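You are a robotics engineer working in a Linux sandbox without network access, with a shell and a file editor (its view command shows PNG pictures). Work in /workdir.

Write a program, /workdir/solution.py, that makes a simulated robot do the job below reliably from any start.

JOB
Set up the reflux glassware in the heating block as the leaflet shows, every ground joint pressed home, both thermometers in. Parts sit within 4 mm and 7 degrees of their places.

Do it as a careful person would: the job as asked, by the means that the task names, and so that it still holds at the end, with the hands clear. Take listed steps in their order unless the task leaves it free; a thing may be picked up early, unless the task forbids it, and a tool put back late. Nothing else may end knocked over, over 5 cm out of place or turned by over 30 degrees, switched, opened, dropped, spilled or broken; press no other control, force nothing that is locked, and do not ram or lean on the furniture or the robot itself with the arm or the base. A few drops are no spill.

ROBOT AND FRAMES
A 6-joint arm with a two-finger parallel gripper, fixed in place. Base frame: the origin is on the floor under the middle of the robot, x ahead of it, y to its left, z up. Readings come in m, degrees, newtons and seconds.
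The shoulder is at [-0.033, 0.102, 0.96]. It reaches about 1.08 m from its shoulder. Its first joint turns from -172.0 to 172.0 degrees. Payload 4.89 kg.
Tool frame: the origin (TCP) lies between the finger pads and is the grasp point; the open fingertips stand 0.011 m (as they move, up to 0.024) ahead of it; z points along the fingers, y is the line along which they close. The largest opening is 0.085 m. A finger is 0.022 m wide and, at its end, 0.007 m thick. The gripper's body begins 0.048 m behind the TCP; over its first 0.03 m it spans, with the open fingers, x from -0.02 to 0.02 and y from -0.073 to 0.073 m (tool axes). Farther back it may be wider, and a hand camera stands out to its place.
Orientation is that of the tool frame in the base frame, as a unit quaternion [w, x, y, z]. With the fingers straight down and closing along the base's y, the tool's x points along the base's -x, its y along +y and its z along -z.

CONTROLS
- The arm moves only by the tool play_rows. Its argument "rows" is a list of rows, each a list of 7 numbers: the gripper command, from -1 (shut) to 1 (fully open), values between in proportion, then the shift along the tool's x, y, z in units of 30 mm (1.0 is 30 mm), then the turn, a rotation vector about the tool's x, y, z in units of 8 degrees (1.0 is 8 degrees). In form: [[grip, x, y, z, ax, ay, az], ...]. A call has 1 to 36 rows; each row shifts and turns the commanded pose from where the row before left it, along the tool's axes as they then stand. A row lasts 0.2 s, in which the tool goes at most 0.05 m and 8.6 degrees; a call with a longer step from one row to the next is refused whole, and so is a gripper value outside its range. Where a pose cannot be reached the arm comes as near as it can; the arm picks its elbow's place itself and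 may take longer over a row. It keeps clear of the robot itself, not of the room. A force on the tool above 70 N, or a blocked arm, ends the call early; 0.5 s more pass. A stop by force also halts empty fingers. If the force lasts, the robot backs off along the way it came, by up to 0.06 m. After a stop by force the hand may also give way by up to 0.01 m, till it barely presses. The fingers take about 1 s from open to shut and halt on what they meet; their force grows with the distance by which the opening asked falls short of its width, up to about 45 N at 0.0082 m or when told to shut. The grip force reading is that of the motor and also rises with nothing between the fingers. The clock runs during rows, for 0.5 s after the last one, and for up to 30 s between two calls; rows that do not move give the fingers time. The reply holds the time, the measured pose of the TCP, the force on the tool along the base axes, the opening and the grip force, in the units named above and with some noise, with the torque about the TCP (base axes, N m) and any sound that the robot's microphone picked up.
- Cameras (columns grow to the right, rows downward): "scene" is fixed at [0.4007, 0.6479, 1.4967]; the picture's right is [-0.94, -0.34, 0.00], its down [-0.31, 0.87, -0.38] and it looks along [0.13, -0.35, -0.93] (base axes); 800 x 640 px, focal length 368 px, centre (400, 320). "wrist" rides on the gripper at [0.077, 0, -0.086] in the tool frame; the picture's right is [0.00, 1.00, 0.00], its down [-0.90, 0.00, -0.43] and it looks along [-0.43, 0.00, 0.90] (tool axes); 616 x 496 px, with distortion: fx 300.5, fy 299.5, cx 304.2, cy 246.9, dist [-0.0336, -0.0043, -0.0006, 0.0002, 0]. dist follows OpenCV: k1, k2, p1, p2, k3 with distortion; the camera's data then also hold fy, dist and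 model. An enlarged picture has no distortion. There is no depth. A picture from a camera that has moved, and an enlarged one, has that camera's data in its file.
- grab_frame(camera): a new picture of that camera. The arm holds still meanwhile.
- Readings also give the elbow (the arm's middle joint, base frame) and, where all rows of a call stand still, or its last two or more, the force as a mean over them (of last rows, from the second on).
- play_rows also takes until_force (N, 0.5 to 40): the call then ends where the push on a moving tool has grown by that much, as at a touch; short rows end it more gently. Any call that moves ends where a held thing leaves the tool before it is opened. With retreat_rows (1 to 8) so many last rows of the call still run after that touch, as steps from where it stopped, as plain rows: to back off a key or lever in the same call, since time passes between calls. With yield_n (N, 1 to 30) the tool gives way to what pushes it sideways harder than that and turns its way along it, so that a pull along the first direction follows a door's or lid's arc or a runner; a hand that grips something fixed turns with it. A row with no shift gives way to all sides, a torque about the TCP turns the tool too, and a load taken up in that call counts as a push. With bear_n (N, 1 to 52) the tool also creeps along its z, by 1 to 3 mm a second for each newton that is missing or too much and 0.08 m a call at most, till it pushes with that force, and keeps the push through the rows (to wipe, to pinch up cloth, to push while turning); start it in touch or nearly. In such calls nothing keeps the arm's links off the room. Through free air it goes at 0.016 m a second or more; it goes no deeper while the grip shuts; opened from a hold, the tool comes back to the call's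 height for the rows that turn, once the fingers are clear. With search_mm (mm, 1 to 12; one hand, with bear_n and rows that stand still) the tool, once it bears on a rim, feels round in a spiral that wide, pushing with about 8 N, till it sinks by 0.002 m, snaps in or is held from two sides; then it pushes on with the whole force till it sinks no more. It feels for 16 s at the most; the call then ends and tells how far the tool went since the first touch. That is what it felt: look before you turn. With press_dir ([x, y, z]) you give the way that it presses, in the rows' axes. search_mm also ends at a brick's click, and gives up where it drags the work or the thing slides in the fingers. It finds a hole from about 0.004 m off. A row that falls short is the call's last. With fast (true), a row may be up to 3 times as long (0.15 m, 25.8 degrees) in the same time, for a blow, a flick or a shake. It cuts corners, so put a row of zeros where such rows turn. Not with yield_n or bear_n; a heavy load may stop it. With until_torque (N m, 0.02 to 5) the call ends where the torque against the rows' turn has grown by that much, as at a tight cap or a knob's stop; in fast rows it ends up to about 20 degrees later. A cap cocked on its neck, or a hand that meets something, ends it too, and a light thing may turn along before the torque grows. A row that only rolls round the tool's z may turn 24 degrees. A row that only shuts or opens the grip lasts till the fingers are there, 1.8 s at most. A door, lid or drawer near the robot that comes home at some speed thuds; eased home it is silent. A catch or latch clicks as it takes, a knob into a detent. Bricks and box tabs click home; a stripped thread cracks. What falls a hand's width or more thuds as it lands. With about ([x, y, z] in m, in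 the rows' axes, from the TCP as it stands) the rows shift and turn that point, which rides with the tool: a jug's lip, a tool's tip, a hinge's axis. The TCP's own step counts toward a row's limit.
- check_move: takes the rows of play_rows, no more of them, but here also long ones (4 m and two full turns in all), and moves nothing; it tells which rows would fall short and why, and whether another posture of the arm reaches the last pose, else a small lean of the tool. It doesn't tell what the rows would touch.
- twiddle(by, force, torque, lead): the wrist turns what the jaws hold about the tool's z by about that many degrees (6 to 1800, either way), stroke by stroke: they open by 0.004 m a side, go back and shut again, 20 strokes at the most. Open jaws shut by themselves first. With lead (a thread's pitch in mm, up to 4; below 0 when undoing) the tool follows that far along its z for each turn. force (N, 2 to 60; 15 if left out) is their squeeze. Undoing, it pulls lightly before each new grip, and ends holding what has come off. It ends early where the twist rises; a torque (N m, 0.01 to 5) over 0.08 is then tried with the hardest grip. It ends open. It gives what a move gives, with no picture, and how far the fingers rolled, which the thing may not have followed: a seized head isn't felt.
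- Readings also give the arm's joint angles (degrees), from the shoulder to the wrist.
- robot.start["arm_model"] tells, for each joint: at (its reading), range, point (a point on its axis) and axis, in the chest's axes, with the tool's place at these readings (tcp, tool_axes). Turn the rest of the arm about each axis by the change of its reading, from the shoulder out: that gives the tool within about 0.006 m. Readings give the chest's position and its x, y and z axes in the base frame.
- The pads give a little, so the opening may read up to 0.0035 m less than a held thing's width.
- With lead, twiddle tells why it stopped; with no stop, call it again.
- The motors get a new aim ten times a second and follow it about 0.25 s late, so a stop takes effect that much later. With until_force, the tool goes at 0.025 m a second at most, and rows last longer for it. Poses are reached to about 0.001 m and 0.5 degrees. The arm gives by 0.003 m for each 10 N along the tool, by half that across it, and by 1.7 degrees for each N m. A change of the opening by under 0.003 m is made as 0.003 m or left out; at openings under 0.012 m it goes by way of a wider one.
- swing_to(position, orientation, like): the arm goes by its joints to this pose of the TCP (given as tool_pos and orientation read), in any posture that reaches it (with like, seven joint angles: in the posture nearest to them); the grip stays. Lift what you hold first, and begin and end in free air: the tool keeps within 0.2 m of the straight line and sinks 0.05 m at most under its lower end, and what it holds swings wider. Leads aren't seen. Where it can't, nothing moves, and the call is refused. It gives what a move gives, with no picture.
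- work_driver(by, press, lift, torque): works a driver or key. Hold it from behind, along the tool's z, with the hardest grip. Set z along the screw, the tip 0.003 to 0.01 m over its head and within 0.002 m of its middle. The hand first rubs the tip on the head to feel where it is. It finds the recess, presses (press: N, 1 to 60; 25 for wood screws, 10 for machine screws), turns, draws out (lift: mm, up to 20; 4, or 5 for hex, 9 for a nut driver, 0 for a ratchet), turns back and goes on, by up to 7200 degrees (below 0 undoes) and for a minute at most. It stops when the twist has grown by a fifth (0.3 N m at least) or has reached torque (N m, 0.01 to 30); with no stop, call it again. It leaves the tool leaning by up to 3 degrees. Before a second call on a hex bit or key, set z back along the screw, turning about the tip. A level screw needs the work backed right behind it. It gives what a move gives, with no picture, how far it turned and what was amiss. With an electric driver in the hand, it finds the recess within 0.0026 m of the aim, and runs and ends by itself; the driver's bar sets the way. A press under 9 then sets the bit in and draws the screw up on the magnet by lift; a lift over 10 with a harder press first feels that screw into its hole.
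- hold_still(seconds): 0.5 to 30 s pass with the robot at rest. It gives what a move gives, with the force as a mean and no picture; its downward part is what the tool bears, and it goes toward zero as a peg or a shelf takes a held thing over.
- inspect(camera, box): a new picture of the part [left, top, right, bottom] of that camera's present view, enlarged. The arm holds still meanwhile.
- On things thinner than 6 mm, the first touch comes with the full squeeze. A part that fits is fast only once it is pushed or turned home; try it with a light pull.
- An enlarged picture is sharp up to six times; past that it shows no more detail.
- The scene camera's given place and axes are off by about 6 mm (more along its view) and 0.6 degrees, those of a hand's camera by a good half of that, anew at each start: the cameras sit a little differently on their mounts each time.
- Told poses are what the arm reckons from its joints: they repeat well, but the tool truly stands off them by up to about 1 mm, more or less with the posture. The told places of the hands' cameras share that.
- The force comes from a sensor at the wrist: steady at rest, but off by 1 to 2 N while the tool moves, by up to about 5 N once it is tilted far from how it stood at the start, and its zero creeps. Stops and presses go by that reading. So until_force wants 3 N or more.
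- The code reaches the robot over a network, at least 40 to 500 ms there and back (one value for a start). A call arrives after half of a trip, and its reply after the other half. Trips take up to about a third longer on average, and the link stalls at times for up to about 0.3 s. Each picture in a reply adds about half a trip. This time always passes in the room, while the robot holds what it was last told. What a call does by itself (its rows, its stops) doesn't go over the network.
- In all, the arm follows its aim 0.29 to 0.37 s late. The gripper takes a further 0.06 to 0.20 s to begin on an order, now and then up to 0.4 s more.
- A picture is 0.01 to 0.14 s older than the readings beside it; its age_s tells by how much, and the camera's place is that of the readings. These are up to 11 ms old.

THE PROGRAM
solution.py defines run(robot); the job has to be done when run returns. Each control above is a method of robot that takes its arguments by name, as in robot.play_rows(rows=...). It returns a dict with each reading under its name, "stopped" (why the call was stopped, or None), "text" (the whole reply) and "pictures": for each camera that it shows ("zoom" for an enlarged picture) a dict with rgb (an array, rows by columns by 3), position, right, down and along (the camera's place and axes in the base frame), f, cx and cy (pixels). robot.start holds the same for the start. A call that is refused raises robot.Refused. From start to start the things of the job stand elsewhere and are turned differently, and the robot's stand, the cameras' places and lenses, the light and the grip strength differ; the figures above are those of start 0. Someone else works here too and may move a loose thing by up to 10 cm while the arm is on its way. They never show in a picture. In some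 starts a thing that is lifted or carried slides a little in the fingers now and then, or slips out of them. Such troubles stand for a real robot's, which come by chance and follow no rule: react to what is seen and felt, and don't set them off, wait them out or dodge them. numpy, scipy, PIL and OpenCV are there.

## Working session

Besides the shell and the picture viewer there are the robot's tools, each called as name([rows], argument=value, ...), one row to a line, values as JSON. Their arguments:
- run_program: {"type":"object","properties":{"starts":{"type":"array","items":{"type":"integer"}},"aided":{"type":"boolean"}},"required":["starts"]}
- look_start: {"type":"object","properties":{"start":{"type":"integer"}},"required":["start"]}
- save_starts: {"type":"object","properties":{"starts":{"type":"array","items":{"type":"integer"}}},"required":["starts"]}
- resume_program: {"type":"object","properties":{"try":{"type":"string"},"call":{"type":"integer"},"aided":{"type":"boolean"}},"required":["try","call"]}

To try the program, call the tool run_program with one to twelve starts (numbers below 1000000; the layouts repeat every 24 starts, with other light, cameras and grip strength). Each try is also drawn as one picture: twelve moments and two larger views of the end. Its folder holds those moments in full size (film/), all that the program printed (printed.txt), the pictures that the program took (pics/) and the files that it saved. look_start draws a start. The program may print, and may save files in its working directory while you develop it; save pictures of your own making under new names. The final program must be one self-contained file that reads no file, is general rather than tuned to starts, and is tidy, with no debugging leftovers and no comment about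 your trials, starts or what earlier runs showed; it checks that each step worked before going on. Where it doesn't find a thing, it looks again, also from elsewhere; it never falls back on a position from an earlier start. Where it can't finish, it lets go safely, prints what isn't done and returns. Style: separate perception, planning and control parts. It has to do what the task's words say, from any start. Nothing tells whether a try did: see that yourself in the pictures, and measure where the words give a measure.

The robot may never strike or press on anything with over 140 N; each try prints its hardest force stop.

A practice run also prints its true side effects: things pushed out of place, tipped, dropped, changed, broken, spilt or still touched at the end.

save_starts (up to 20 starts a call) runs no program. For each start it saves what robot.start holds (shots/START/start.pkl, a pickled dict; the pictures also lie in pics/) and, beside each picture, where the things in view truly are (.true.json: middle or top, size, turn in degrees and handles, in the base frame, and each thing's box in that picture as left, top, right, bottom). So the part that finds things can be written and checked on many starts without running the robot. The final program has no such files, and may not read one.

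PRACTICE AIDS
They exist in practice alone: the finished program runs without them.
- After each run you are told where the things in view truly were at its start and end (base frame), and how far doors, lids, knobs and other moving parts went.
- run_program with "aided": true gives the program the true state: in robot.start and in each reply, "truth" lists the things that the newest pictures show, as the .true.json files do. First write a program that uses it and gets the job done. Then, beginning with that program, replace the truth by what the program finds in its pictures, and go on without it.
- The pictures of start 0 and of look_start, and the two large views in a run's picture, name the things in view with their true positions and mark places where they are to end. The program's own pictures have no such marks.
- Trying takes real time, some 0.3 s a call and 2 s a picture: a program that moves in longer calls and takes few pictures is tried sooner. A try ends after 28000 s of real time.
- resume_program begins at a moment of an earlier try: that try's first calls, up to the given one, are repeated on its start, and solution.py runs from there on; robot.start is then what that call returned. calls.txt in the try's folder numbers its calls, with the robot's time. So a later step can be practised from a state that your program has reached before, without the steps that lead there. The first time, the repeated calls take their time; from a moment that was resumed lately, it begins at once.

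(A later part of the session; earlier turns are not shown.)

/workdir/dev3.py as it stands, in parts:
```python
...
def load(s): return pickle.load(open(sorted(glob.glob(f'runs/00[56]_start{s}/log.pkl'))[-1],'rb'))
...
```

```bash
cd /workdir && cat src/e_plan.py src/f_control.py
```

```text
# ======================================================================================
# Planning
# ======================================================================================

CAMERA = Pose(np.array([[0, 1, 0], [-0.9025, 0, -0.4305], [-0.4305, 0, 0.9025]]).T,
              np.array([0.0768, 0, -0.0862]))        # the hand camera in the tool frame
FULL_OPENING = 0.085
PAD_HALF_WIDTH, PAD_LENGTH = 11 * MM, 37.5 * MM


def fingertip(opening):
    """How far ahead of the TCP the fingers end; they swing on links."""
    return 24.5 * MM - 57 * MM * (1 - np.sqrt(1 - ((opening / 2 - 6 * MM) / (57 * MM)) ** 2))


def hand_balls(opening):
    """Balls (x, y, z, radius) in the tool frame that fill the hand."""
    y, tip, wide = opening / 2 / MM, fingertip(opening) / MM, opening / FULL_OPENING
    finger = [(x, y + 3.3, tip - back, 3.3) for x in (-8, 0, 8) for back in np.arange(3, 38, 5)]
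    finger += [(0, y + 6.5, tip - back, 6.5) for back in (13, 21, 29, 37)]
    for t in np.linspace(0, 1, 6):
        for side in (-1, 1):
            finger.append((7 * side, y + 24 + t * (32 + 10 * wide - y), tip - 48 - t * (tip + 14 + 26 * wide), 7))
            finger.append((11 * side, y + 7 + t * (6 - y), tip - 45 - t * (tip + 32), 7))
    finger += [(x, y + 15, tip - 45, 7) for x in (-5, 5)]
    balls = finger + [(x, -y, z, r) for x, y, z, r in finger]
    balls += [(0, y, z, 21) for y in (-21, 0, 21) for z in (-69, -88)]
    balls += [(28 * np.cos(w), 28 * np.sin(w), -113, 11) for w in np.arange(10) * np.pi / 5]
    balls += [(0, 0, z, 41) for z in range(-140, -280, -25)]
    balls += [(79, y, -98, 19) for y in (-6, 6)] + [(62, 0, -110, 12), (48, 0, -117, 12)]
    balls += [(-40, y, z, 16) for y in (-8, 8) for z in (-93, -113)]
    return np.array(balls) * MM


def part_balls(name):
    """Balls in a part's frame that fill it."""
    return np.array([(x, 0, z, r) for x, low, high, r in PARTS[name].bulk
                     for z in np.linspace(min(low + r, (low + high) / 2), max(high - r, (low + high) / 2),
                                          int((high - low) / 8) + 1)]) * MM


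def placed(balls, pose):
    return np.c_[pose.to_world(balls[:, :3]), balls[:, 3]]


def tool_axes(heading, lean):
    """Fingers down, the camera toward the heading; a lean above 0 lifts the camera's side."""
    x = UP * np.sin(lean) + level(heading) * np.cos(lean)
    z = level(heading) * np.sin(lean) - UP * np.cos(lean)
    return np.c_[x, np.cross(z, x), z]


class Arm:
    """Kinematics of the arm, with the elbow up and the wrist as at the start."""
    UPPER, FORE, OFFSET, WRIST, TOOL = 0.425, 0.392, 0.134, 0.1, 0.242
    LOW = np.array([-165, -85, 10, -58, 25, -171]) * DEG
    HIGH = np.array([165, 105, 158, 262, 155, 171]) * DEG

    def __init__(self, start):
        self.base = np.array(start['chest position']) + start['arm_model']['point'][0]

    def joints(self, pose, slack=0.0):
        """Joint angles for the pose of the tool, or None where it is out of reach."""
        x, y, z = pose.R.T
        wrist = pose.p - self.TOOL * z - self.base
        q1 = heading_of(wrist) - np.arcsin(min(1.0, self.OFFSET / np.hypot(*wrist[:2])))
        ahead, left = level(q1), level(q1 + np.pi / 2)
        link = unit(np.cross(z, left))
        out, up = (wrist - self.WRIST * link) @ ahead, wrist[2] - self.WRIST * link[2]
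        cos = (out ** 2 + up ** 2 - self.UPPER ** 2 - self.FORE ** 2) / (2 * self.UPPER * self.FORE)
        if abs(cos) > 1:
            return None
        q3 = np.arccos(cos)
        q2 = np.arctan2(out, up) - np.arctan2(self.FORE * np.sin(q3), self.UPPER + self.FORE * cos)
        q = np.array([q1, q2, q3, q2 + q3 + np.arctan2(link[2], link @ ahead), np.arccos(z @ left),
                      np.arctan2(y @ link, -x @ link)])
        return q if ((q > self.LOW - slack) & (q < self.HIGH + slack)).all() else None

    def chain(self, q):
        """The pose of the tool, and balls that fill the arm."""
        ahead, left = level(q[0]), level(q[0] + np.pi / 2)
        elbow = self.base + self.UPPER * (np.sin(q[1]) * ahead + np.cos(q[1]) * UP)
        wrist = elbow + self.FORE * (np.sin(q[1] + q[2]) * ahead + np.cos(q[1] + q[2]) * UP)
        pitch = q[3] - q[1] - q[2]
        link = np.cos(pitch) * ahead + np.sin(pitch) * UP
        z = np.cos(q[4]) * left + np.sin(q[4]) * np.cross(left, link)
        x = -np.cos(q[5]) * link - np.sin(q[5]) * np.cross(z, link)
        corner = wrist + self.OFFSET * left
        limbs = [(self.base + 0.138 * left, elbow + 0.138 * left, 0.065, 8), (elbow, wrist, 0.05, 12),
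                 (wrist - 0.02 * left, corner, 0.046, 5), (corner - 0.02 * link, corner + self.WRIST * link, 0.046, 4)]
        balls = np.vstack([np.c_[np.linspace(a, b, n), np.full(n, r)] for a, b, r, n in limbs])
        return Pose(np.c_[x, np.cross(z, x), z], corner + self.WRIST * link + self.TOOL * z), balls

    def strain(self, q):
        """0 in easy postures, growing to 1 at the end of a joint's range."""
        room = np.minimum(q - self.LOW, self.HIGH - q) / (np.array([20, 20, 35, 20, 25, 15]) * DEG)
        return float(np.clip(1 - room, 0, 1).max())


def box_distance(points, low, high):
    out = np.maximum(low - points, points - high)
    return np.linalg.norm(np.maximum(out, 0), axis=-1) + np.minimum(out.max(-1), 0)


def distance_to(name, pose, points):
    """Signed distance from the points to a thing."""
    v = pose.to_local(points)
    if name in PARTS:
        x, low, high, r = np.array(PARTS[name].bulk).T[:, :, None] * MM
        side = np.hypot(v[:, 0] - x, v[:, 1]) - r
        end = np.maximum(low - v[:, 2], v[:, 2] - high)
        return (np.hypot(np.maximum(side, 0), np.maximum(end, 0)) + np.minimum(np.maximum(side, end), 0)).min(0)
    if name == 'leaflet':
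        width, depth, height = LEAFLET
        face = (np.abs(v[:, 1]) * height + v[:, 2] * depth - depth * height) / np.hypot(depth, height)
        return np.maximum(np.maximum(np.abs(v[:, 0]) - width, face), v[:, 2] - height) - 4 * MM
    return np.min([box_distance(v, np.array(low) * MM, np.array(high) * MM) for low, high in FURNITURE[name]], 0)


@dataclass
class Bench:
    """What is known of the bench and the things on it."""
    height: float
    things: dict = field(default_factory=dict)     # name: pose
    mounted: list = field(default_factory=list)    # the parts that are in place
    wall: tuple = (np.array([0.0, 1.0, 0.0]), -10.0)   # points p with p @ wall[0] < wall[1] are out of bounds
    spots: np.ndarray = None                       # points where the bench top was seen to be bare

    def distance(self, points, without=()):
        """Distance from each point to the nearest thing."""
        found = [points @ self.wall[0] - self.wall[1]]
        found += [distance_to(name, pose, points) for name, pose in self.things.items() if name not in without]
        return np.min(found, 0)

    def gap(self, balls, without=()):
        return float((self.distance(balls[:, :3], without) - balls[:, 3]).min())

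    def headroom(self, balls):
        return float((balls[:, 2] - balls[:, 3]).min() - self.height)

    def seat(self, name):
        """The pose of a part that is in place."""
        part = PARTS[name]
        carrier = self.things[part.carrier]
        origin = carrier.to_world(np.array(part.mouth) * MM) - carrier.axis * part.depth * MM
        ahead = self.things['block'].R[:, 0]
        y = unit(np.cross(carrier.axis, ahead))
        return Pose(np.c_[np.cross(y, carrier.axis), y, carrier.axis], origin)


@dataclass(frozen=True)
class Grasp:
    tool: Pose         # where the tool is when it grips
    part: Pose         # the part in the tool frame
    width: float
    opening: float     # of the fingers on the way in and out
    entry: np.ndarray  # from the grip to where the way in begins
    cost: float


class Planner:
    """Chooses paths, views, grasps and places that the arm reaches without touching anything."""

    def __init__(self, arm, bench):
        self.arm, self.bench = arm, bench

    def body(self, q, balls):
        pose, limbs = self.arm.chain(q)
        return np.vstack([placed(balls, pose), limbs])

    def room(self, poses, balls, without=(), slack=0.0):
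        """The least gap of hand and arm to the things over these poses; -1 if one is out of reach."""
        joints = [self.arm.joints(pose, slack) for pose in poses]
        if any(q is None for q in joints):
            return -1.0
        return self.bench.gap(np.vstack([self.body(q, balls) for q in joints]), without)

    # ---- paths

    def route(self, start, goal, balls):
        """Poses of the tool from start to goal, over the top of whatever stands between them."""
        slack = 5 * DEG
        ends = [self.arm.joints(pose, slack) for pose in (start, goal)]
        if any(q is None for q in ends):
            return None
        bodies = [self.body(q, balls) for q in ends]
        at_ends = [min(self.bench.gap(body), self.bench.headroom(body)) for body in bodies]
        lifts = ((0, 0), (0.04, 0), (0.09, 0), (0.07, 0.05), (0.15, 0.02), (0.15, 0.1), (0.24, 0.06), (0.24, 0.16),
                 (0.34, 0.14), (0.34, 0.28), (0.45, 0.3))

        def line(a, b):
            steps = int(np.abs(b - a).max() / (1.5 * DEG)) + 1
            return list(np.linspace(a, b, steps + 1))

        def clear(joints, needed):
            """needed(i): the gap that the i-th posture has to keep."""
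            for i in sorted(range(0, len(joints), 2), key=lambda i: (i * 7) % 16):
                body = self.body(joints[i], balls)
                if min(self.bench.gap(body), self.bench.headroom(body)) < needed(i):
                    return False
            return True

        for margin in (0.03, 0.012):
            ways = []
            for pose, q, gap in zip((start, goal), ends, at_ends):
                inward = -level(heading_of(pose.p - self.arm.base))
                raised = [(up + back, self.arm.joints(pose.shifted(UP * up + inward * back), slack)) for up, back in lifts]
                least = min(margin, 0.6 * gap - MM if gap > 0 else gap - MM)
                ways.append([(cost, line(q, top)) for cost, top in raised
                             if top is not None and clear(line(q, top), lambda i: least)])
            pairs = sorted(((a + b, out, back) for a, out in ways[0] for b, back in ways[1]), key=lambda pair: pair[0])
            for cost, out, back in pairs:
                across = line(out[-1], back[-1])
                near = cost == 0 and np.linalg.norm(start.p - goal.p) < 0.03 and len(across) < 12
                needed = min(margin, 0.6 * min(at_ends)) if near else margin
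                if clear(across, lambda i: needed):
                    return [self.arm.chain(q)[0] for q in out + across + back[::-1]][:-1] + [goal]
        return None

    # ---- views

    def viewpoint(self, now, point, distance, slant, balls, avoid=(), subject=(), heading=None):
        """A pose from which the hand camera sees the point at about that slant from the vertical.

        avoid: earlier lines of sight, from which this one should differ.
        """
        here = self.arm.joints(now, 10 * DEG)
        options = []
        for way in np.arange(0, 360, 15) * DEG if heading is None else heading + np.arange(-60, 61, 15) * DEG:
            for lean in np.arange(-45, 51, 5) * DEG:
                axes = tool_axes(way, lean)
                sight = axes @ turn([0, 10 * DEG, 0]) @ CAMERA.axis
                for far in (distance, distance + 0.06, distance + 0.14):
                    pose = Pose(axes, point - far * sight - axes @ CAMERA.p)
                    q = self.arm.joints(pose)
                    if q is None:
                        continue
                    cost = abs(angle_between(sight, -UP) - slant) / (10 * DEG) + (far - distance) / 0.05
                    cost += self.arm.strain(q) + (0 if here is None else 0.4 * np.abs(q - here).max())
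                    cost += sum(max(0.0, 1 - angle_between(sight, old) / (50 * DEG)) * 6 for old in avoid)
                    cost += 0 if heading is None else 4 * abs(way - heading)
                    options.append((cost, q, pose))
        options.sort(key=lambda option: option[0])
        best = None
        for cost, q, pose in options:
            if best is not None and cost > best[0]:
                break
            body = self.body(q, balls)
            if min(self.bench.gap(body), self.bench.headroom(body)) < 0.03:
                continue
            eye = pose.to_world(CAMERA.p)
            ray = point + np.linspace(0.02, 0.2, 19)[:, None] * unit(eye - point)
            cost += 4 * max(0.0, 1 - self.bench.distance(ray, subject).min() / 0.02)
            if best is None or cost < best[0]:
                best = cost, pose
        return None if best is None else best[1]

    # ---- grasps

    def grip_pose(self, name, pose, hold, axes):
        """The tool with these axes, placed so that the pads lie along that stretch of the part."""
        x, low, high, width = np.array(hold) * MM
        tip = fingertip(width)
        middle = pose.to_world([x, 0, (low + high) / 2])
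        corners = np.array([(sx * PAD_HALF_WIDTH, sy * (width / 2 + 12 * MM), tip) for sx in (-1, 1) for sy in (-1, 1)])
        line = np.linspace(-0.04, 0.04, 161)
        tool = Pose(axes, middle - axes[:, 2] * (tip - 13 * MM))
        for _ in range(3):
            lack = self.bench.height + 1.8 * MM - tool.to_world(corners)[:, 2].min()
            tool = tool.shifted(UP * max(lack, 0.0))
            v = tool.to_local(middle + line[:, None] * pose.axis)
            on_pad = (np.abs(v[:, 0]) < PAD_HALF_WIDTH) & (v[:, 2] < tip) & (v[:, 2] > tip - PAD_LENGTH)
            if on_pad.sum() < 16:
                return None
            slide = -line[on_pad].mean()
            if x == 0 and hold == PARTS[name].holds[0]:
                slide = max(slide, PARTS[name].floor * MM - pose.to_local(tool.to_world(corners))[:, 2].min())
            tool = tool.shifted(slide * pose.axis)
        return tool

    def grasps(self, name, pose, any_hold=False):
        """Grasps that can be made on the part as it lies or stands, with the cost of each."""
        standing = abs(pose.axis[2]) > 0.7
        frames = []
        if standing:
            headings = np.arange(0, 360, 15) * DEG
            if name == 'head':
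                headings = heading_of(pose.R[:, 0]) + np.array([0, 180, 20, -20, 160, 200]) * DEG
            straighten = turn(np.cross(UP, pose.axis * np.sign(pose.axis[2])))
            frames = [(straighten @ tool_axes(way, lean * DEG), abs(lean) / 15)
                      for way in headings for lean in (0, -12, 12, -25, 25, 45, 60)]
        else:
            for way in (0, np.pi):
                for lean in (-20, -10, 0, 10, 20, 30, 37, 45, 52, 60):
                    for roll in (0, -10, 10, -20, 20):
                        axes = turn(pose.axis * roll * DEG) @ tool_axes(heading_of(pose.axis) + way, lean * DEG)
                        frames.append((axes, abs(roll) / 7))
        found = []
        for rank, hold in enumerate(PARTS[name].holds if any_hold else PARTS[name].holds[:1]):
            width = hold[3] * MM
            for axes, cost in frames:
                tool = self.grip_pose(name, pose, hold, axes)
                q = None if tool is None else self.arm.joints(tool)
                if q is None:
                    continue
                best = None
                for spare in (14 * MM, 7 * MM):
                    balls = hand_balls(width + spare)
                    for entry in (0.035 * UP, -0.04 * axes[:, 2]):
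                        way = [tool.shifted(entry * t) for t in (0, 0.3, 0.6, 1)]
                        gap = self.room(way, balls, (name,))
                        if gap < 1.5 * MM:
                            continue
                        body = np.vstack([placed(balls, step) for step in way])
                        own = (distance_to(name, pose, body[:, :3]) - body[:, 3]).min()
                        palm = self.bench.headroom(placed(balls[balls[:, 3] > 10 * MM], tool))
                        if own < 1.5 * MM or palm < 8 * MM:
                            continue
                        tight = 3 * max(0.0, 1 - gap / (12 * MM)) ** 2 + 2 * max(0.0, 1 - own / (6 * MM))
                        if best is None or tight < best[0]:
                            best = tight, width + spare, entry
                    if best is not None and best[0] < 0.5:
                        break
                if best is not None:
                    found.append(Grasp(tool, tool.inverse() @ pose, width, best[1], best[2],
                                       cost + best[0] + self.arm.strain(q) + 1.5 * rank))
        return sorted(found, key=lambda grasp: grasp.cost)

    # ---- places

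    def mounting(self, name, held, opening, headings=np.arange(0, 360, 10) * DEG):
        """The best turn about its axis at which the held part can be put in: (cost, part's pose) or None."""
        part, seat = PARTS[name], self.bench.seat(name)
        balls = hand_balls(opening)
        rise = part.depth * MM + 0.02
        best = None
        for heading in headings:
            pose = seat.turned(seat.axis * heading, seat.p)
            tool = pose @ held.inverse()
            q = self.arm.joints(tool)
            if q is None:
                continue
            cost = 1.5 * self.arm.strain(q)
            if name == 'head':
                cost += 0.5 * abs(wrap(heading))
                if distance_to('head', pose, self.bench.things['dial'].to_world(part_balls('dial')[:, :3])).min() < 0.025:
                    continue
            if best is not None and cost > best[0]:
                continue
            way = [tool.shifted(UP * rise * t) for t in (0, 0.3, 0.6, 1)]
            gap = self.room(way, balls, (name, part.carrier))
            body = placed(balls, tool)
            if gap < 3 * MM or self.bench.headroom(body) < 8 * MM:
                continue
            if (distance_to(part.carrier, self.bench.things[part.carrier], body[:, :3]) - body[:, 3]).min() < MM:
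                continue
            cost += 3 * max(0.0, 1 - gap / 0.02) ** 2
            if best is None or cost < best[0]:
                best = cost, pose
        return best

    def grasp_to_mount(self, name, pose):
        """The best grasp from which the part can be put straight into its place, or None."""
        best = None
        for grasp in self.grasps(name, pose):
            lean = angle_between(grasp.part.axis, [0, 0, -1])
            cost = grasp.cost + max(0.0, lean - 38 * DEG) / (10 * DEG)
            if lean > 62 * DEG or (best is not None and cost > best[0]):
                continue
            place = self.mounting(name, grasp.part, grasp.width + 10 * MM)
            if place is not None and (best is None or cost + place[0] < best[0]):
                best = cost + place[0], grasp
        return best


# ======================================================================================
# Control
# ======================================================================================

class Hand:
    """Moves the tool, works the fingers and takes the pictures."""

    def __init__(self, robot):
        self.robot = robot
        self.command = 1.0
        self.mount = Pose(np.eye(3), np.zeros(3))     # the camera's true place in its told frame
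        self.offsets = []                             # from the tool's readings to the camera's
        self.offset = np.zeros(3)
        self.read(robot.start)
        self.aim = self.pose                          # the commanded pose, from which rows count
        self.agree_with(robot.start['pictures']['wrist'])

    def read(self, reply):
        w, x, y, z = reply['orientation']
        self.pose = Pose(Rotation.from_quat([x, y, z, w]).as_matrix(), reply['tool_pos'] + self.offset)
        self.opening = float(reply['gripper_width'])
        self.force = np.array(reply.get('mean force', reply['ft_force']), float)
        self.stopped = reply['stopped']
        self.reply = reply

    def agree_with(self, picture):
        """Keeps the tool's readings in the frame in which the hand camera's places are told."""
        self.offsets.append(picture['position'] - self.pose.to_world(CAMERA.p) + self.offset)
        change = np.median(self.offsets, 0) - self.offset
        self.offset, self.pose, self.aim = self.offset + change, self.pose.shifted(change), self.aim.shifted(change)

    def play(self, poses, **options):
        """One call with a row to each pose."""
        rows = []
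        for last, pose in zip([self.aim] + poses, poses):
            step = last.inverse() @ pose
            rows.append([self.command, *(step.p / 0.03), *(turn_vector(step.R) / (8 * DEG))])
        begun = self.aim
        self.read(self.robot.play_rows(rows=[[float(value) for value in row] for row in rows], **options))
        self.aim = poses[-1]
        miss = self.pose.p - self.aim.p
        twist = turn_vector(self.pose.R @ self.aim.R.T)
        way = self.aim.p - begun.p
        if self.stopped and 'until_force' in options and np.linalg.norm(twist) < 2 * DEG and way.any():
            self.aim = self.aim.shifted(unit(way) * (miss @ unit(way)))
        elif self.stopped or 'bear_n' in options or 'yield_n' in options or np.linalg.norm(miss) > 4 * MM:
            self.aim = self.pose
        elif np.linalg.norm(way) > 0.02 and not options:
            self.aim = Pose(turn(0.4 * twist) @ self.aim.R, self.aim.p + 0.4 * miss)

    def follow(self, path, pace=0.04, **options):
        """Goes along the poses, starting and ending gently, at most that far a row. False if stopped."""
        path = [self.aim] + list(path)
        turns = [turn_vector(b.R @ a.R.T) for a, b in zip(path, path[1:])]
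        effort = [max(np.linalg.norm(b.p - a.p) / pace, np.linalg.norm(w) / (180 * DEG * pace), 1e-6)
                  for a, b, w in zip(path, path[1:], turns)]
        marks = np.r_[0, np.cumsum(effort)]
        count = int(marks[-1]) + 3
        speed = np.minimum(1, np.minimum(np.arange(1, count + 1), np.arange(count, 0, -1)) / 2)
        poses = []
        for mark in np.cumsum(speed) / speed.sum() * marks[-1]:
            i = min(np.searchsorted(marks, mark) - 1, len(effort) - 1)
            t = (mark - marks[i]) / effort[i]
            poses.append(Pose(turn(t * turns[i]) @ path[i].R, path[i].p + t * (path[i + 1].p - path[i].p)))
        poses.append(poses[-1])
        for first in range(0, len(poses), 36):
            self.play(poses[first:first + 36], **options)
            if self.stopped:
                return False
        return True

    def still(self, rows=2, **options):
        self.play([self.aim] * rows, **options)

    def open_to(self, opening):
        self.command = float(np.clip(2 * opening / FULL_OPENING - 1, -1, 1))
        self.still(1)

    def picture(self, point, radius):
        """An enlarged view of what lies within that radius of the point."""
        camera = self.pose @ CAMERA @ self.mount
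        v = camera.to_local(point)
        lens = self.robot.start['pictures']['wrist']
        size = np.array(lens['rgb'].shape[1::-1])
        half = np.clip(lens['f'] * radius / v[2], 42, size[1] / 2 - 1) * size / size[1]
        middle = np.clip([lens['cx'], lens['cy']] + lens['f'] * v[:2] / v[2], half, size - half)
        box = [int(value) for value in (*(middle - half), *(middle + half))]
        self.shot = self.robot.inspect(camera='wrist', box=box)
        picture = self.shot['pictures']['zoom']
        self.agree_with(picture)
        return View(picture, self.mount)
```

```bash
cd /workdir && cat mkexp.py exp_common.py exp2.py exp3.py; cat dev10.py dev13.py dev3.py
```

```text
import pickle,sys,numpy as np,glob
s=int(sys.argv[1]); C=pickle.load(open('cal2.pkl','rb'))[s]
src=''.join(open(f'src/{f}.py').read() for f in ('a_head','b_shapes','c_vision','e_plan','f_control'))+open('exp_common.py').read()
L=lambda a:f'np.array({np.asarray(a).tolist()})'
src+=f"MOUNT=Pose({L(C[0])},{L(C[1])})\nTH={{'block':Pose({L(C[2])},{L(C[3])}),"+','.join(f"'{k}':Pose({L(v[0])},{L(v[1])})" for k,v in C[4].items())+"}\n"
import dev10
for k,v in dev10.bench_of(s).things.items():
    if k not in C[4] and k!='block': src+=f"TH['{k}']=Pose({L(v.R)},{L(v.p)})\n"
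open('solution.py','w').write(src+open(sys.argv[2]).read())
import pickle,time
np.set_printoptions(linewidth=200,suppress=True,precision=2)
NAMES={'vial':'reaction vial','dial':'dial thermometer','head':'two-necked head','adapter':'thermometer adapter','stem':'stem thermometer','condenser':'air condenser','tube':'drying tube','block':'heating block'}
_fit=fit; _n=[0]; FITS=[]
def _overlay(view,shape,p0,p1):
    im=(255*(view.rgb[...,::-1]/255.)**0.7).astype(np.uint8).copy()
    for pose,c in ((p0,(0,255,0)),(p1,(255,0,255))):
        _,px,_=view.contour(shape,pose,1.5*MM)
        for u,v in px:
            if abs(u)<5000 and abs(v)<5000: cv2.circle(im,(int(u*16),int(v*16)),12,c,-1,cv2.LINE_AA,4)
    return im
def fit(views,shape,pose,*a,**k):
    p=_fit(views,shape,pose,*a,**k)
    name=[n for n in SHAPES if SHAPES[n] is shape]; name=name[0] if name else 'x'
    for i,v in enumerate(views): cv2.imwrite(f'fit_{_n[0]:03d}_{name}_{i}.jpg',_overlay(v,shape,pose,p))
    _n[0]+=1
    return p

def locate_held(view,name,pose,span=1):
    tool=view.told@CAMERA.inverse(); shape=SHAPES[name]
    x,low,high,_=np.array(PARTS[name].holds[0])*MM
    pivot=np.array([x,0,(low+high)/2]); grip=pose.to_world(pivot)
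    angles=np.arange(-12,12.1,1)*DEG
    grid=np.array([(a,b,c) for a in np.arange(-8,8.1,.8) for b in (-.7,0,.7) for c in np.arange(-8,8.1,.8)])*MM
    poses=[pose.turned(tool.R[:,1]*a,grip) for a in angles]
    sc=sweep([view],shape,poses,grid@tool.R.T,0.4*MM,2*MM)
    sc=sc-0.02*np.hypot(angles[:,None]/(3*DEG),np.linalg.norm(grid,axis=1)/(2*MM))
    i,j=np.unravel_index(sc.argmax(),sc.shape)
    p=poses[i].shifted(tool.R@grid[j]); print('  sweep',angles[i]/DEG,grid[j]/MM,sc.max())
    return fit([view],shape,p,[.1*MM,1*MM,.1*MM,1*DEG,.2*DEG,1*DEG],tool.R,pivot,reaches=(1,.7,.5,.4,.4))
def run(robot):
    hand=Hand(robot); hand.mount=MOUNT; arm=Arm(robot.start); bench=Bench(TH['block'].p[2],dict(TH)); pl=Planner(arm,bench)
    def say(tag,ref=None):
        d='' if ref is None else f'{(hand.pose.p-ref.p)/MM} {turn_vector(hand.pose.R@ref.R.T)/DEG}'
        extra={k:v for k,v in hand.reply.items() if not k.startswith('stopped') and k not in ('text','clock','tool_pos','orientation','ft_force','ft_torque','gripper_width','grip_force','joint angles','elbow','chest position','chest axes','truth','pictures','mean force',"joints allow a turn about the tool's z of")}
        print(tag,d,'F',hand.force,'w %.1f'%(hand.opening/MM),(hand.stopped or '')[:30],extra or '')
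    def go(pose,balls):
        hand.follow(pl.route(hand.aim,pose,balls))
    def truth(name,pose=None,r=None):
        r=r or robot.grab_frame(camera='wrist')
        for t in r['truth']:
            if t['name']==NAMES[name]:
                print('    truth',t['centre'],t['yaw'],t['tilt'],t['foot_top_z'],'' if pose is None else (pose.to_world(PARTS[name].middle)-hand.offset-t['centre'])/MM)
    LOG=[]
    bench.things['dial']=bench.things['dial']
    for name in ['vial','head','adapter','stem','condenser','tube']:
        part=PARTS[name]; t=time.time()
        cost,g=pl.grasp_to_mount(name,bench.things[name]); print('==',name,'plan %.1fs cost %.2f'%(time.time()-t,cost),'lean',angle_between(g.tool.axis,-UP)/DEG)
        hand.open_to(g.opening); pre=g.tool.shifted(g.entry)
        go(pre,hand_balls(g.opening))
        hand.follow([g.tool],0.01,until_force=6); say('at',g.tool)
        held=hand.pose.inverse()@bench.things[name]
        hand.open_to(0); say('shut',g.tool)
        del bench.things[name]
        hand.follow([hand.aim.shifted(UP*0.065)],0.02); say('lift')
        balls=np.vstack([hand_balls(g.width),placed(part_balls(name),held)])
        _,seat=pl.mounting(name,held,g.width+10*MM); print('seat heading',heading_of(seat.R[:,0])/DEG)
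        hov=seat.shifted(UP*(part.depth*MM+0.012))
        go(hov@held.inverse(),balls)
        v=hand.picture(hov.to_world([0,0,part.length*0.4]),part.length*0.7)
        tool=v.told@CAMERA.inverse()
        truth(name,tool@held,hand.shot)
        LOG.append((name,hand.shot['pictures']['zoom'],(tool@held).R,(tool@held).p,[t for t in hand.shot['truth'] if t['name']==NAMES[name]],hand.offset)); pickle.dump(LOG,open('log.pkl','wb'))
        p=locate_held(v,name,tool@held)
        h2=tool.inverse()@p; print('  d',(h2.p-held.p)/MM,np.cross(held.axis,h2.axis)/DEG,support([v],SHAPES[name],p)); truth(name,p,hand.shot)
        held=h2; end=seat@held.inverse()
        hand.follow([end.shifted(UP*(part.depth*MM+0.004))],0.01)
        hand.follow([end.shifted(-UP*0.008)],0.004,until_force=4); say('down',end)
        truth(name)
        if (hand.pose.p-end.p)[2]>0.012: return
        if part.press>20:
            for k in (8,12,16,20,25,30,35):
                hand.follow([hand.aim.shifted(-UP*0.016)],0.002,until_force=k); say(f'push {k}',end)
            truth(name)
            hand.follow([hand.aim.shifted(UP*0.006)],0.002,until_force=4); say('pull',end)
            truth(name)
            hand.follow([hand.aim.shifted(-UP*0.016)],0.002,until_force=5); say(f'push',end)
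        hand.open_to(g.width+12*MM); say('open')
        hand.follow([hand.aim.shifted(-hand.pose.axis*0.07)],0.02)
        bench.things[name]=seat
        truth(name,seat)
def run(robot):
    hand=Hand(robot); hand.mount=MOUNT; arm=Arm(robot.start); bench=Bench(TH['block'].p[2],dict(TH)); pl=Planner(arm,bench)
    LOG=[]
    def go(pose,balls):
        hand.follow(pl.route(hand.aim,pose,balls))
    def snap(tag,name,pose):
        part=PARTS[name]
        v=hand.picture(pose.to_world([0,0,part.length*0.5]),part.length*0.7)
        t=[t for t in hand.shot['truth'] if t['name']==NAMES[name]][0]
        print(tag,t['centre'],t['yaw'],t['tilt'],'pred tilt %.1f'%(angle_between(pose.axis,UP)/DEG),(pose.to_world(part.middle)-hand.offset-t['centre'])/MM,'w %.1f'%(hand.opening/MM))
        cv2.imwrite(f'snap_{len(LOG)}.jpg',_overlay(v,SHAPES[name],pose,pose))
        LOG.append((tag,name,hand.shot['pictures']['zoom'],pose.R,pose.p,t,hand.offset))
    bench.things['vial']=bench.seat('vial')
    for name in ['dial']:
        part=PARTS[name]; t=time.time()
        cost,g=pl.grasp_to_mount(name,bench.things[name]); print('==',name,'plan %.1fs cost %.2f'%(time.time()-t,cost),'lean',angle_between(g.tool.axis,-UP)/DEG, g.part.to_world([[0,0,62*MM],[0,0,74*MM]])/MM, fingertip(.032))
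        hand.open_to(g.opening); pre=g.tool.shifted(g.entry)
        go(pre,hand_balls(g.opening))
        hand.follow([g.tool],0.01,until_force=6)
        held=hand.pose.inverse()@bench.things[name]
        snap('at',name,hand.pose@held)
        hand.open_to(0)
        snap('shut',name,hand.pose@held)
        del bench.things[name]
        hand.follow([hand.aim.shifted(UP*0.065)],0.02)
        snap('lift',name,hand.pose@held)
        balls=np.vstack([hand_balls(g.width),placed(part_balls(name),held)])
        _,seat=pl.mounting(name,held,g.width+10*MM)
        hov=seat.shifted(UP*(part.depth*MM+0.012))
        path=pl.route(hand.aim,hov@held.inverse(),balls); n=len(path)
        for k in range(4):
            hand.follow(path[k*n//4:(k+1)*n//4]); snap('way',name,hand.pose@held)
        snap('hover',name,hand.pose@held)
        hand.still(20)
        snap('hover',name,hand.pose@held)
        hand.follow([hand.aim.shifted(UP*0.1),hand.aim])
        snap('hover',name,hand.pose@held)
    pickle.dump(LOG,open('log.pkl','wb'))
from dev3 import *
import json
exec(open('src/e_plan.py').read())
CAL=pickle.load(open('cal2.pkl','rb'))
def truths(s):
    log,tr=load(s); out={}
    for l in log:
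        for t in l[4] or []:
            out[(t['name'],tuple(np.round(t['centre'],2)))]=t
    return list(out.values())
def bench_of(s):
    C=CAL[s]; th={'block':Pose(C[2],C[3]),**{k:Pose(*v) for k,v in C[4].items()}}
    for t in truths(s):
        if t['name']=='glassware stand': th['low rack' if t['centre'][2]<0.76 else 'high rack']=upright([*t['centre'][:2],0.74],t['yaw']*DEG)
        if t['name']=='leaflet': th['leaflet']=upright([*t['centre'][:2],0.74],t['yaw']*DEG)
    return Bench(0.74,th)
if __name__=='__main__':
  for s in range(12):
    st=pickle.load(open(f'shots/{s}/start.pkl','rb')); b=bench_of(s); pl=Planner(Arm(st),b); row=f'{s:2d} {len(b.things)} r={np.hypot(*b.things["block"].p[:2]):.2f} '
    for n in PARTS:
        t=time.time(); G=pl.grasps(n,b.things[n]); r=pl.grasp_to_mount(n,b.things[n])
        row+=f'| {n[:4]} {len(G):3d} '+('  NONE   ' if r is None else f'{r[0]:4.1f} {angle_between(r[1].part.axis,[0,0,-1])/DEG:3.0f}d')
        b.things[n]=b.seat(n)
    print(row)
from dev10 import *
exec(open('src/c_vision.py').read()); exec(open('src/d_find.py').read())
for s in map(int,sys.argv[1:]):
    log,tr=load(s); V=[View(l[3],ID) for l in log if l[0]=='survey']; B=bench_of(s); t=time.time()
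    frame=upright(UP*0.74+0.55*level(BENCH_HEADING),BENCH_HEADING)
    things=find_all_furniture(V,frame); frame=find_bench(V,frame,things)
    row=f'{s} bench {turn(-UP*BENCH_HEADING)@frame.p}'
    for n,p in things.items(): row+=f' | {n} {np.linalg.norm(p.p-B.things[n].p)/MM:.0f} {wrap(heading_of(p.R[:,0])-heading_of(B.things[n].R[:,0]))/DEG:.0f}'
    print(row,'%.1fs'%(time.time()-t)); t=time.time()
    cells=grid(frame,np.arange(0.02,0.5,0.003),np.arange(-0.55,0.55,0.003))
    for n,(r,_) in RACKS.items(): things[n]=find_in_rack(V,n,things[r])[1]
    O={n:find_on_bench(V,n,cells,things) for n in ('adapter','tube','dial','vial','head')}
    A=assign(O,0.035); row='   '
    fm=lambda n,sc,p:f'[{sc:.2f} {np.linalg.norm(p.to_world(PARTS[n].middle)-B.things[n].to_world(PARTS[n].middle))/MM:.0f} {angle_between(p.axis,B.things[n].axis)/DEG:.0f}]'
    for n,(sc,p) in A.items(): row+=f' {n} '+fm(n,sc,p); things[n]=p
    print(row,'%.1fs'%(time.time()-t)); t=time.time(); row='   '
    for n in A:
        W=[View(l[3],Pose(*CAL[s][:2])) for l in log if l[0]==NAMES[n]]; h=B.things['block'].p[2]
        F=find_on_bench(W[:1],n,patch_of_cells(things[n].to_world(PARTS[n].middle),h,0.02,0.002),{},by_colour=False)
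        alt=[f for f in F if angle_between(f[1].axis,F[0][1].axis)>5*DEG]
        sc,p=refine(W,n,F[0][1],h); row+=f' {n} %.2f/%.2f '%(F[0][0],alt[0][0] if alt else 0)+fm(n,sc,p)
    print(row,'%.1fs'%(time.time()-t))
import glob,pickle,sys,time
for f in ('a_head','b_shapes','c_vision'): exec(open(f'src/{f}.py').read())
from mont import mont
np.set_printoptions(linewidth=200,suppress=True,precision=2)
def load(s): return pickle.load(open(sorted(glob.glob(f'runs/00[56]_start{s}/log.pkl'))[-1],'rb'))
ID=Pose(np.eye(3),np.zeros(3))
NAMES={'vial':'reaction vial','dial':'dial thermometer','head':'two-necked head','adapter':'thermometer adapter','stem':'stem thermometer','condenser':'air condenser','tube':'drying tube','block':'heating block'}
def overlay(view,items,zoom=1):
    im=cv2.resize(view.rgb[...,::-1].copy(),None,fx=zoom,fy=zoom,interpolation=cv2.INTER_CUBIC)
    for shape,pose in items:
        _,px,_=view.contour(shape,pose,1.5*MM)
        for u,v in (px+.5)*zoom-.5:
            if abs(u)<5000 and abs(v)<5000: cv2.circle(im,(int(u*16),int(v*16)),12,(255,0,255),-1,cv2.LINE_AA,4)
    return im
def cal(s):
    log,tr=load(s); b=tr['heating block']
    V=[View(l[3],ID) for l in log if l[0]=='calib']
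    return calibrate(V,SHAPES['block'],upright([*b['centre'][:2],0.74],b['yaw']*DEG))
def lying(center,heading,zc,tilt=90,roll=0,xc=0):
    R=turn(UP*heading)@turn([0,tilt*DEG,0])@turn(UP*roll)
    return Pose(R,np.array(center)-R@[xc,0,zc])
if __name__=='__main__':
    C=[];
    for s in range(12):
        t=time.time(); m,p=cal(s); log,tr=load(s); b=tr['heating block']
        off=p.p-[*b['centre'][:2],0.74]
        print(s,m.p*1e3,turn_vector(m.R)/DEG,off*1e3,round(time.time()-t,1))
        P={}
        for n,zc,xc in [('head',41,21),('tube',39,0),('adapter',20,0),('dial',37,0),('vial',40,0),('condenser',57.5,0),('stem',87.5,0)]:
            V=[View(l[3],m) for l in log if l[0]==NAMES[n]]; T=tr[NAMES[n]]; c=np.array(T['centre'])+off
            if T['tilt']<10: poses=[upright(c-UP*zc*MM)]
            else: poses=[lying(c,h,zc*MM,T['tilt'],r,xc*MM) for h in np.arange(0,360,3)*DEG for r in ([np.pi/2,-np.pi/2] if n=='head' else [np.pi/2])]
            sc=sweep(V,SHAPES[n],poses,np.zeros((1,3)),1*MM)
            p0=poses[int(sc.argmax())]
            p1=fit(V,SHAPES[n],p0,[3*MM]*3+[2*DEG]*3,pivot=np.array([xc,0,zc])*MM)
            P[n]=p1
            print('    %-9s sweep %.2f sup %.2f'%(n,sc.max(),support(V,SHAPES[n],p1)),(p1.to_world(np.array([xc,0,zc])*MM)-c)*1e3,'tilt %.1f'%(angle_between(p1.axis,UP)/DEG))
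        C.append((m.R,m.p,p.R,p.p,{k:(v.R,v.p) for k,v in P.items()}))
    pickle.dump(C,open('cal2.pkl','wb'))
```

View /workdir/start0/pics/000_scene.png

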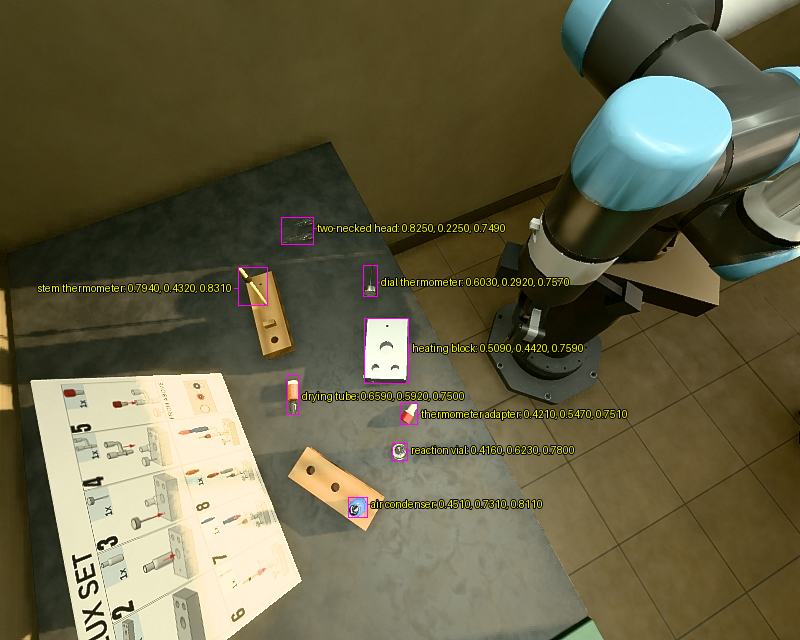

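```bash
cd /workdir && cat exp1.py; cat runs/014*/printed.txt | head -80; python - <<'E'
import pickle,numpy as np
for s in range(12):
    st=pickle.load(open(f'shots/{s}/start.pkl','rb')); print(s,np.round(st['tool_pos'],3),np.round(st['orientation'],2),np.round(st['chest position'],3),np.round(st['joint angles'],0), st['pictures']['wrist']['f'])
E
```

```text
def run(robot):
    hand=Hand(robot); hand.mount=MOUNT; arm=Arm(robot.start); bench=Bench(TH['block'].p[2],dict(TH)); pl=Planner(arm,bench)
    def say(tag,ref=None):
        d='' if ref is None else f'{(hand.pose.p-ref.p)/MM} {turn_vector(hand.pose.R@ref.R.T)/DEG}'
        extra={k:v for k,v in hand.reply.items() if not k.startswith('stopped') and k not in ('text','clock','tool_pos','orientation','ft_force','ft_torque','gripper_width','grip_force','joint angles','elbow','chest position','chest axes','truth','pictures','mean force',"joints allow a turn about the tool's z of")}
        print(tag,d,'F',hand.force,'w %.1f'%(hand.opening/MM),(hand.stopped or '')[:30],extra or '')
    def go(pose,balls):
        hand.follow(pl.route(hand.aim,pose,balls))
    def truth(name):
        r=robot.grab_frame(camera='wrist'); print('   ',[(t['centre'],t['yaw'],t['tilt'],t['foot_top_z']) for t in r['truth'] if t['name']==NAMES[name]])
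    for name in ['vial','dial','head']:
        part=PARTS[name]; t=time.time()
        cost,g=pl.grasp_to_mount(name,bench.things[name]); print(name,'plan %.1fs cost %.2f'%(time.time()-t,cost),'lean',angle_between(g.tool.axis,-UP)/DEG)
        hand.open_to(g.opening); pre=g.tool.shifted(g.entry)
        go(pre,hand_balls(g.opening)); say('pre',pre)
        hand.follow([g.tool],0.01,until_force=6); say('at',g.tool)
        held=hand.pose.inverse()@bench.things[name]
        hand.open_to(0); say('shut',g.tool)
        del bench.things[name]
        hand.follow([hand.aim.shifted(UP*0.05)],0.02); say('lift')
        balls=np.vstack([hand_balls(g.width),placed(part_balls(name),held)])
        _,seat=pl.mounting(name,held,g.width+10*MM); print('seat heading',heading_of(seat.R[:,0])/DEG)
        hov=seat.shifted(UP*(part.depth*MM+0.012))
        go(hov@held.inverse(),balls); say('hover',hov@held.inverse())
        v=hand.picture(hov.to_world([0,0,part.length*0.4]),part.length*0.62)
        tool=v.told@CAMERA.inverse()
        p=fit([v],SHAPES[name],tool@held,[1*MM,1*MM,1*MM,1*DEG,2*DEG,1*DEG],tool.R,part.middle,reaches=(1.5,1,.7,.5,.5))
        h2=tool.inverse()@p; print('  inhand d',(h2.p-held.p)/MM,np.cross(held.axis,h2.axis)/DEG,support([v],SHAPES[name],p))
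        held=h2; end=seat@held.inverse()
        hand.follow([end.shifted(UP*(part.depth*MM+0.004))],0.01); say('above',end)
        hand.follow([end.shifted(-UP*0.008)],0.004,until_force=5); say('down',end)
        if (hand.pose.p-end.p)[2]>0.008:
            hand.still(2,bear_n=8,search_mm=4,press_dir=[float(x) for x in hand.pose.R.T@-UP]); say('search',end)
            hand.follow([hand.aim.shifted(-UP*0.04)],0.004,until_force=5); say('down',end)
        if (hand.pose.p-end.p)[2]>0.008: return
        if name=='head':
            truth(name)
            for k in (10,15,20,25,30):
                hand.follow([hand.aim.shifted(-UP*0.016)],0.002,until_force=k); say(f'push {k}',end)
            truth(name)
            hand.follow([hand.aim.shifted(UP*0.008)],0.002,until_force=4); say('pull',end)
            hand.follow([hand.aim.shifted(-UP*0.016)],0.002,until_force=5); say(f'push',end)
        hand.open_to(g.width+12*MM); say('open')
        hand.follow([hand.aim.shifted(-hand.pose.axis*0.07)],0.02)
        bench.things[name]=seat
        truth(name)
== dial plan 1.2s cost 0.18 lean 45.0 [[-0.3  -0.   15.72]
 [-6.45 -0.    5.41]] 0.023615951386392803
at [0.663, 0.528, 0.75] 29.0 77 pred tilt 75.8 [ 0.51 -0.65 -0.64] w 46.4
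shut [0.664, 0.528, 0.75] 29.0 77 pred tilt 75.8 [-0.49 -0.65 -0.44] w 31.1
lift [0.663, 0.528, 0.815] 29.0 77 pred tilt 75.8 [ 0.21 -0.54 -0.06] w 31.1
way [0.63, 0.501, 0.847] 53.0 65 pred tilt 63.5 [ 0.52 -0.01 -0.69] w 31.1
way [0.589, 0.463, 0.877] 93.0 42 pred tilt 41.3 [0.27 0.41 0.42] w 31.1
way [0.546, 0.42, 0.904] 131.0 15 pred tilt 14.4 [0.58 0.48 0.67] w 31.1
way [0.523, 0.397, 0.827] 145.0 1 pred tilt 0.1 [0.86 0.54 0.71] w 31.1
hover [0.523, 0.397, 0.828] 145.0 1 pred tilt 0.1 [ 0.86  0.54 -0.29] w 31.1
hover [0.523, 0.397, 0.828] 145.0 1 pred tilt 0.2 [ 0.79  0.72 -0.17] w 31.1
hover [0.523, 0.397, 0.827] 145.0 1 pred tilt 0.2 [0.9  0.65 0.26] w 31.1
0 [0.316 0.417 1.053] [ 0. -0.  1.  0.] [ 0.   -0.    0.96] [ 43.  -1.   0. 105. 103.  90.  42.] 300.5
1 [0.25  0.377 1.109] [0. 0. 1. 0.] [0.   0.   0.96] [ 45. -12.   0. 106.  94.  90.  45.] 300.5
2 [0.244 0.45  1.02 ] [ 0. -0.  1.  0.] [-0.    0.    0.96] [ 52.  -1.   0. 109. 108.  90.  52.] 300.5
3 [0.538 0.156 1.01 ] [-0.  0.  1.  0.] [0.   0.   0.96] [  2.   2.   0. 108. 110.  90.   2.] 300.5
4 [0.008 0.449 1.043] [ 0. -0.  1.  0.] [ 0.   -0.    0.96] [ 79.  -6.   0. 111. 104.  90.  79.] 300.5
5 [0.144 0.51  1.091] [0. 0. 1. 0.] [ 0.   -0.    0.96] [66.  2.  0. 96. 98. 90. 66.] 300.5
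6 [0.574 0.277 1.074] [ 0. -0.  1.  0.] [-0.   -0.    0.96] [15. 11.  0. 88. 99. 90. 15.] 300.5
7 [0.385 0.421 1.027] [0. 0. 1. 0.] [ 0.   -0.    0.96] [ 38.   5.   0. 102. 107.  90.  38.] 300.5
8 [0.52  0.208 1.094] [0. 0. 1. 0.] [-0.    0.    0.96] [ 9. -0.  0. 97. 97. 90.  9.] 300.5
9 [0.329 0.333 1.073] [0. 0. 1. 0.] [0.   0.   0.96] [ 33. -11.   0. 110.  99.  90.  33.] 300.5
10 [0.385 0.498 1.056] [ 0. -0.  1.  0.] [0.   0.   0.96] [ 44.  13.   0.  88. 101.  90.  44.] 300.5
11 [0.196 0.467 1.115] [ 0. -0.  1.  0.] [0.   0.   0.96] [58. -3.  0. 97. 94. 90. 58.] 300.5
```

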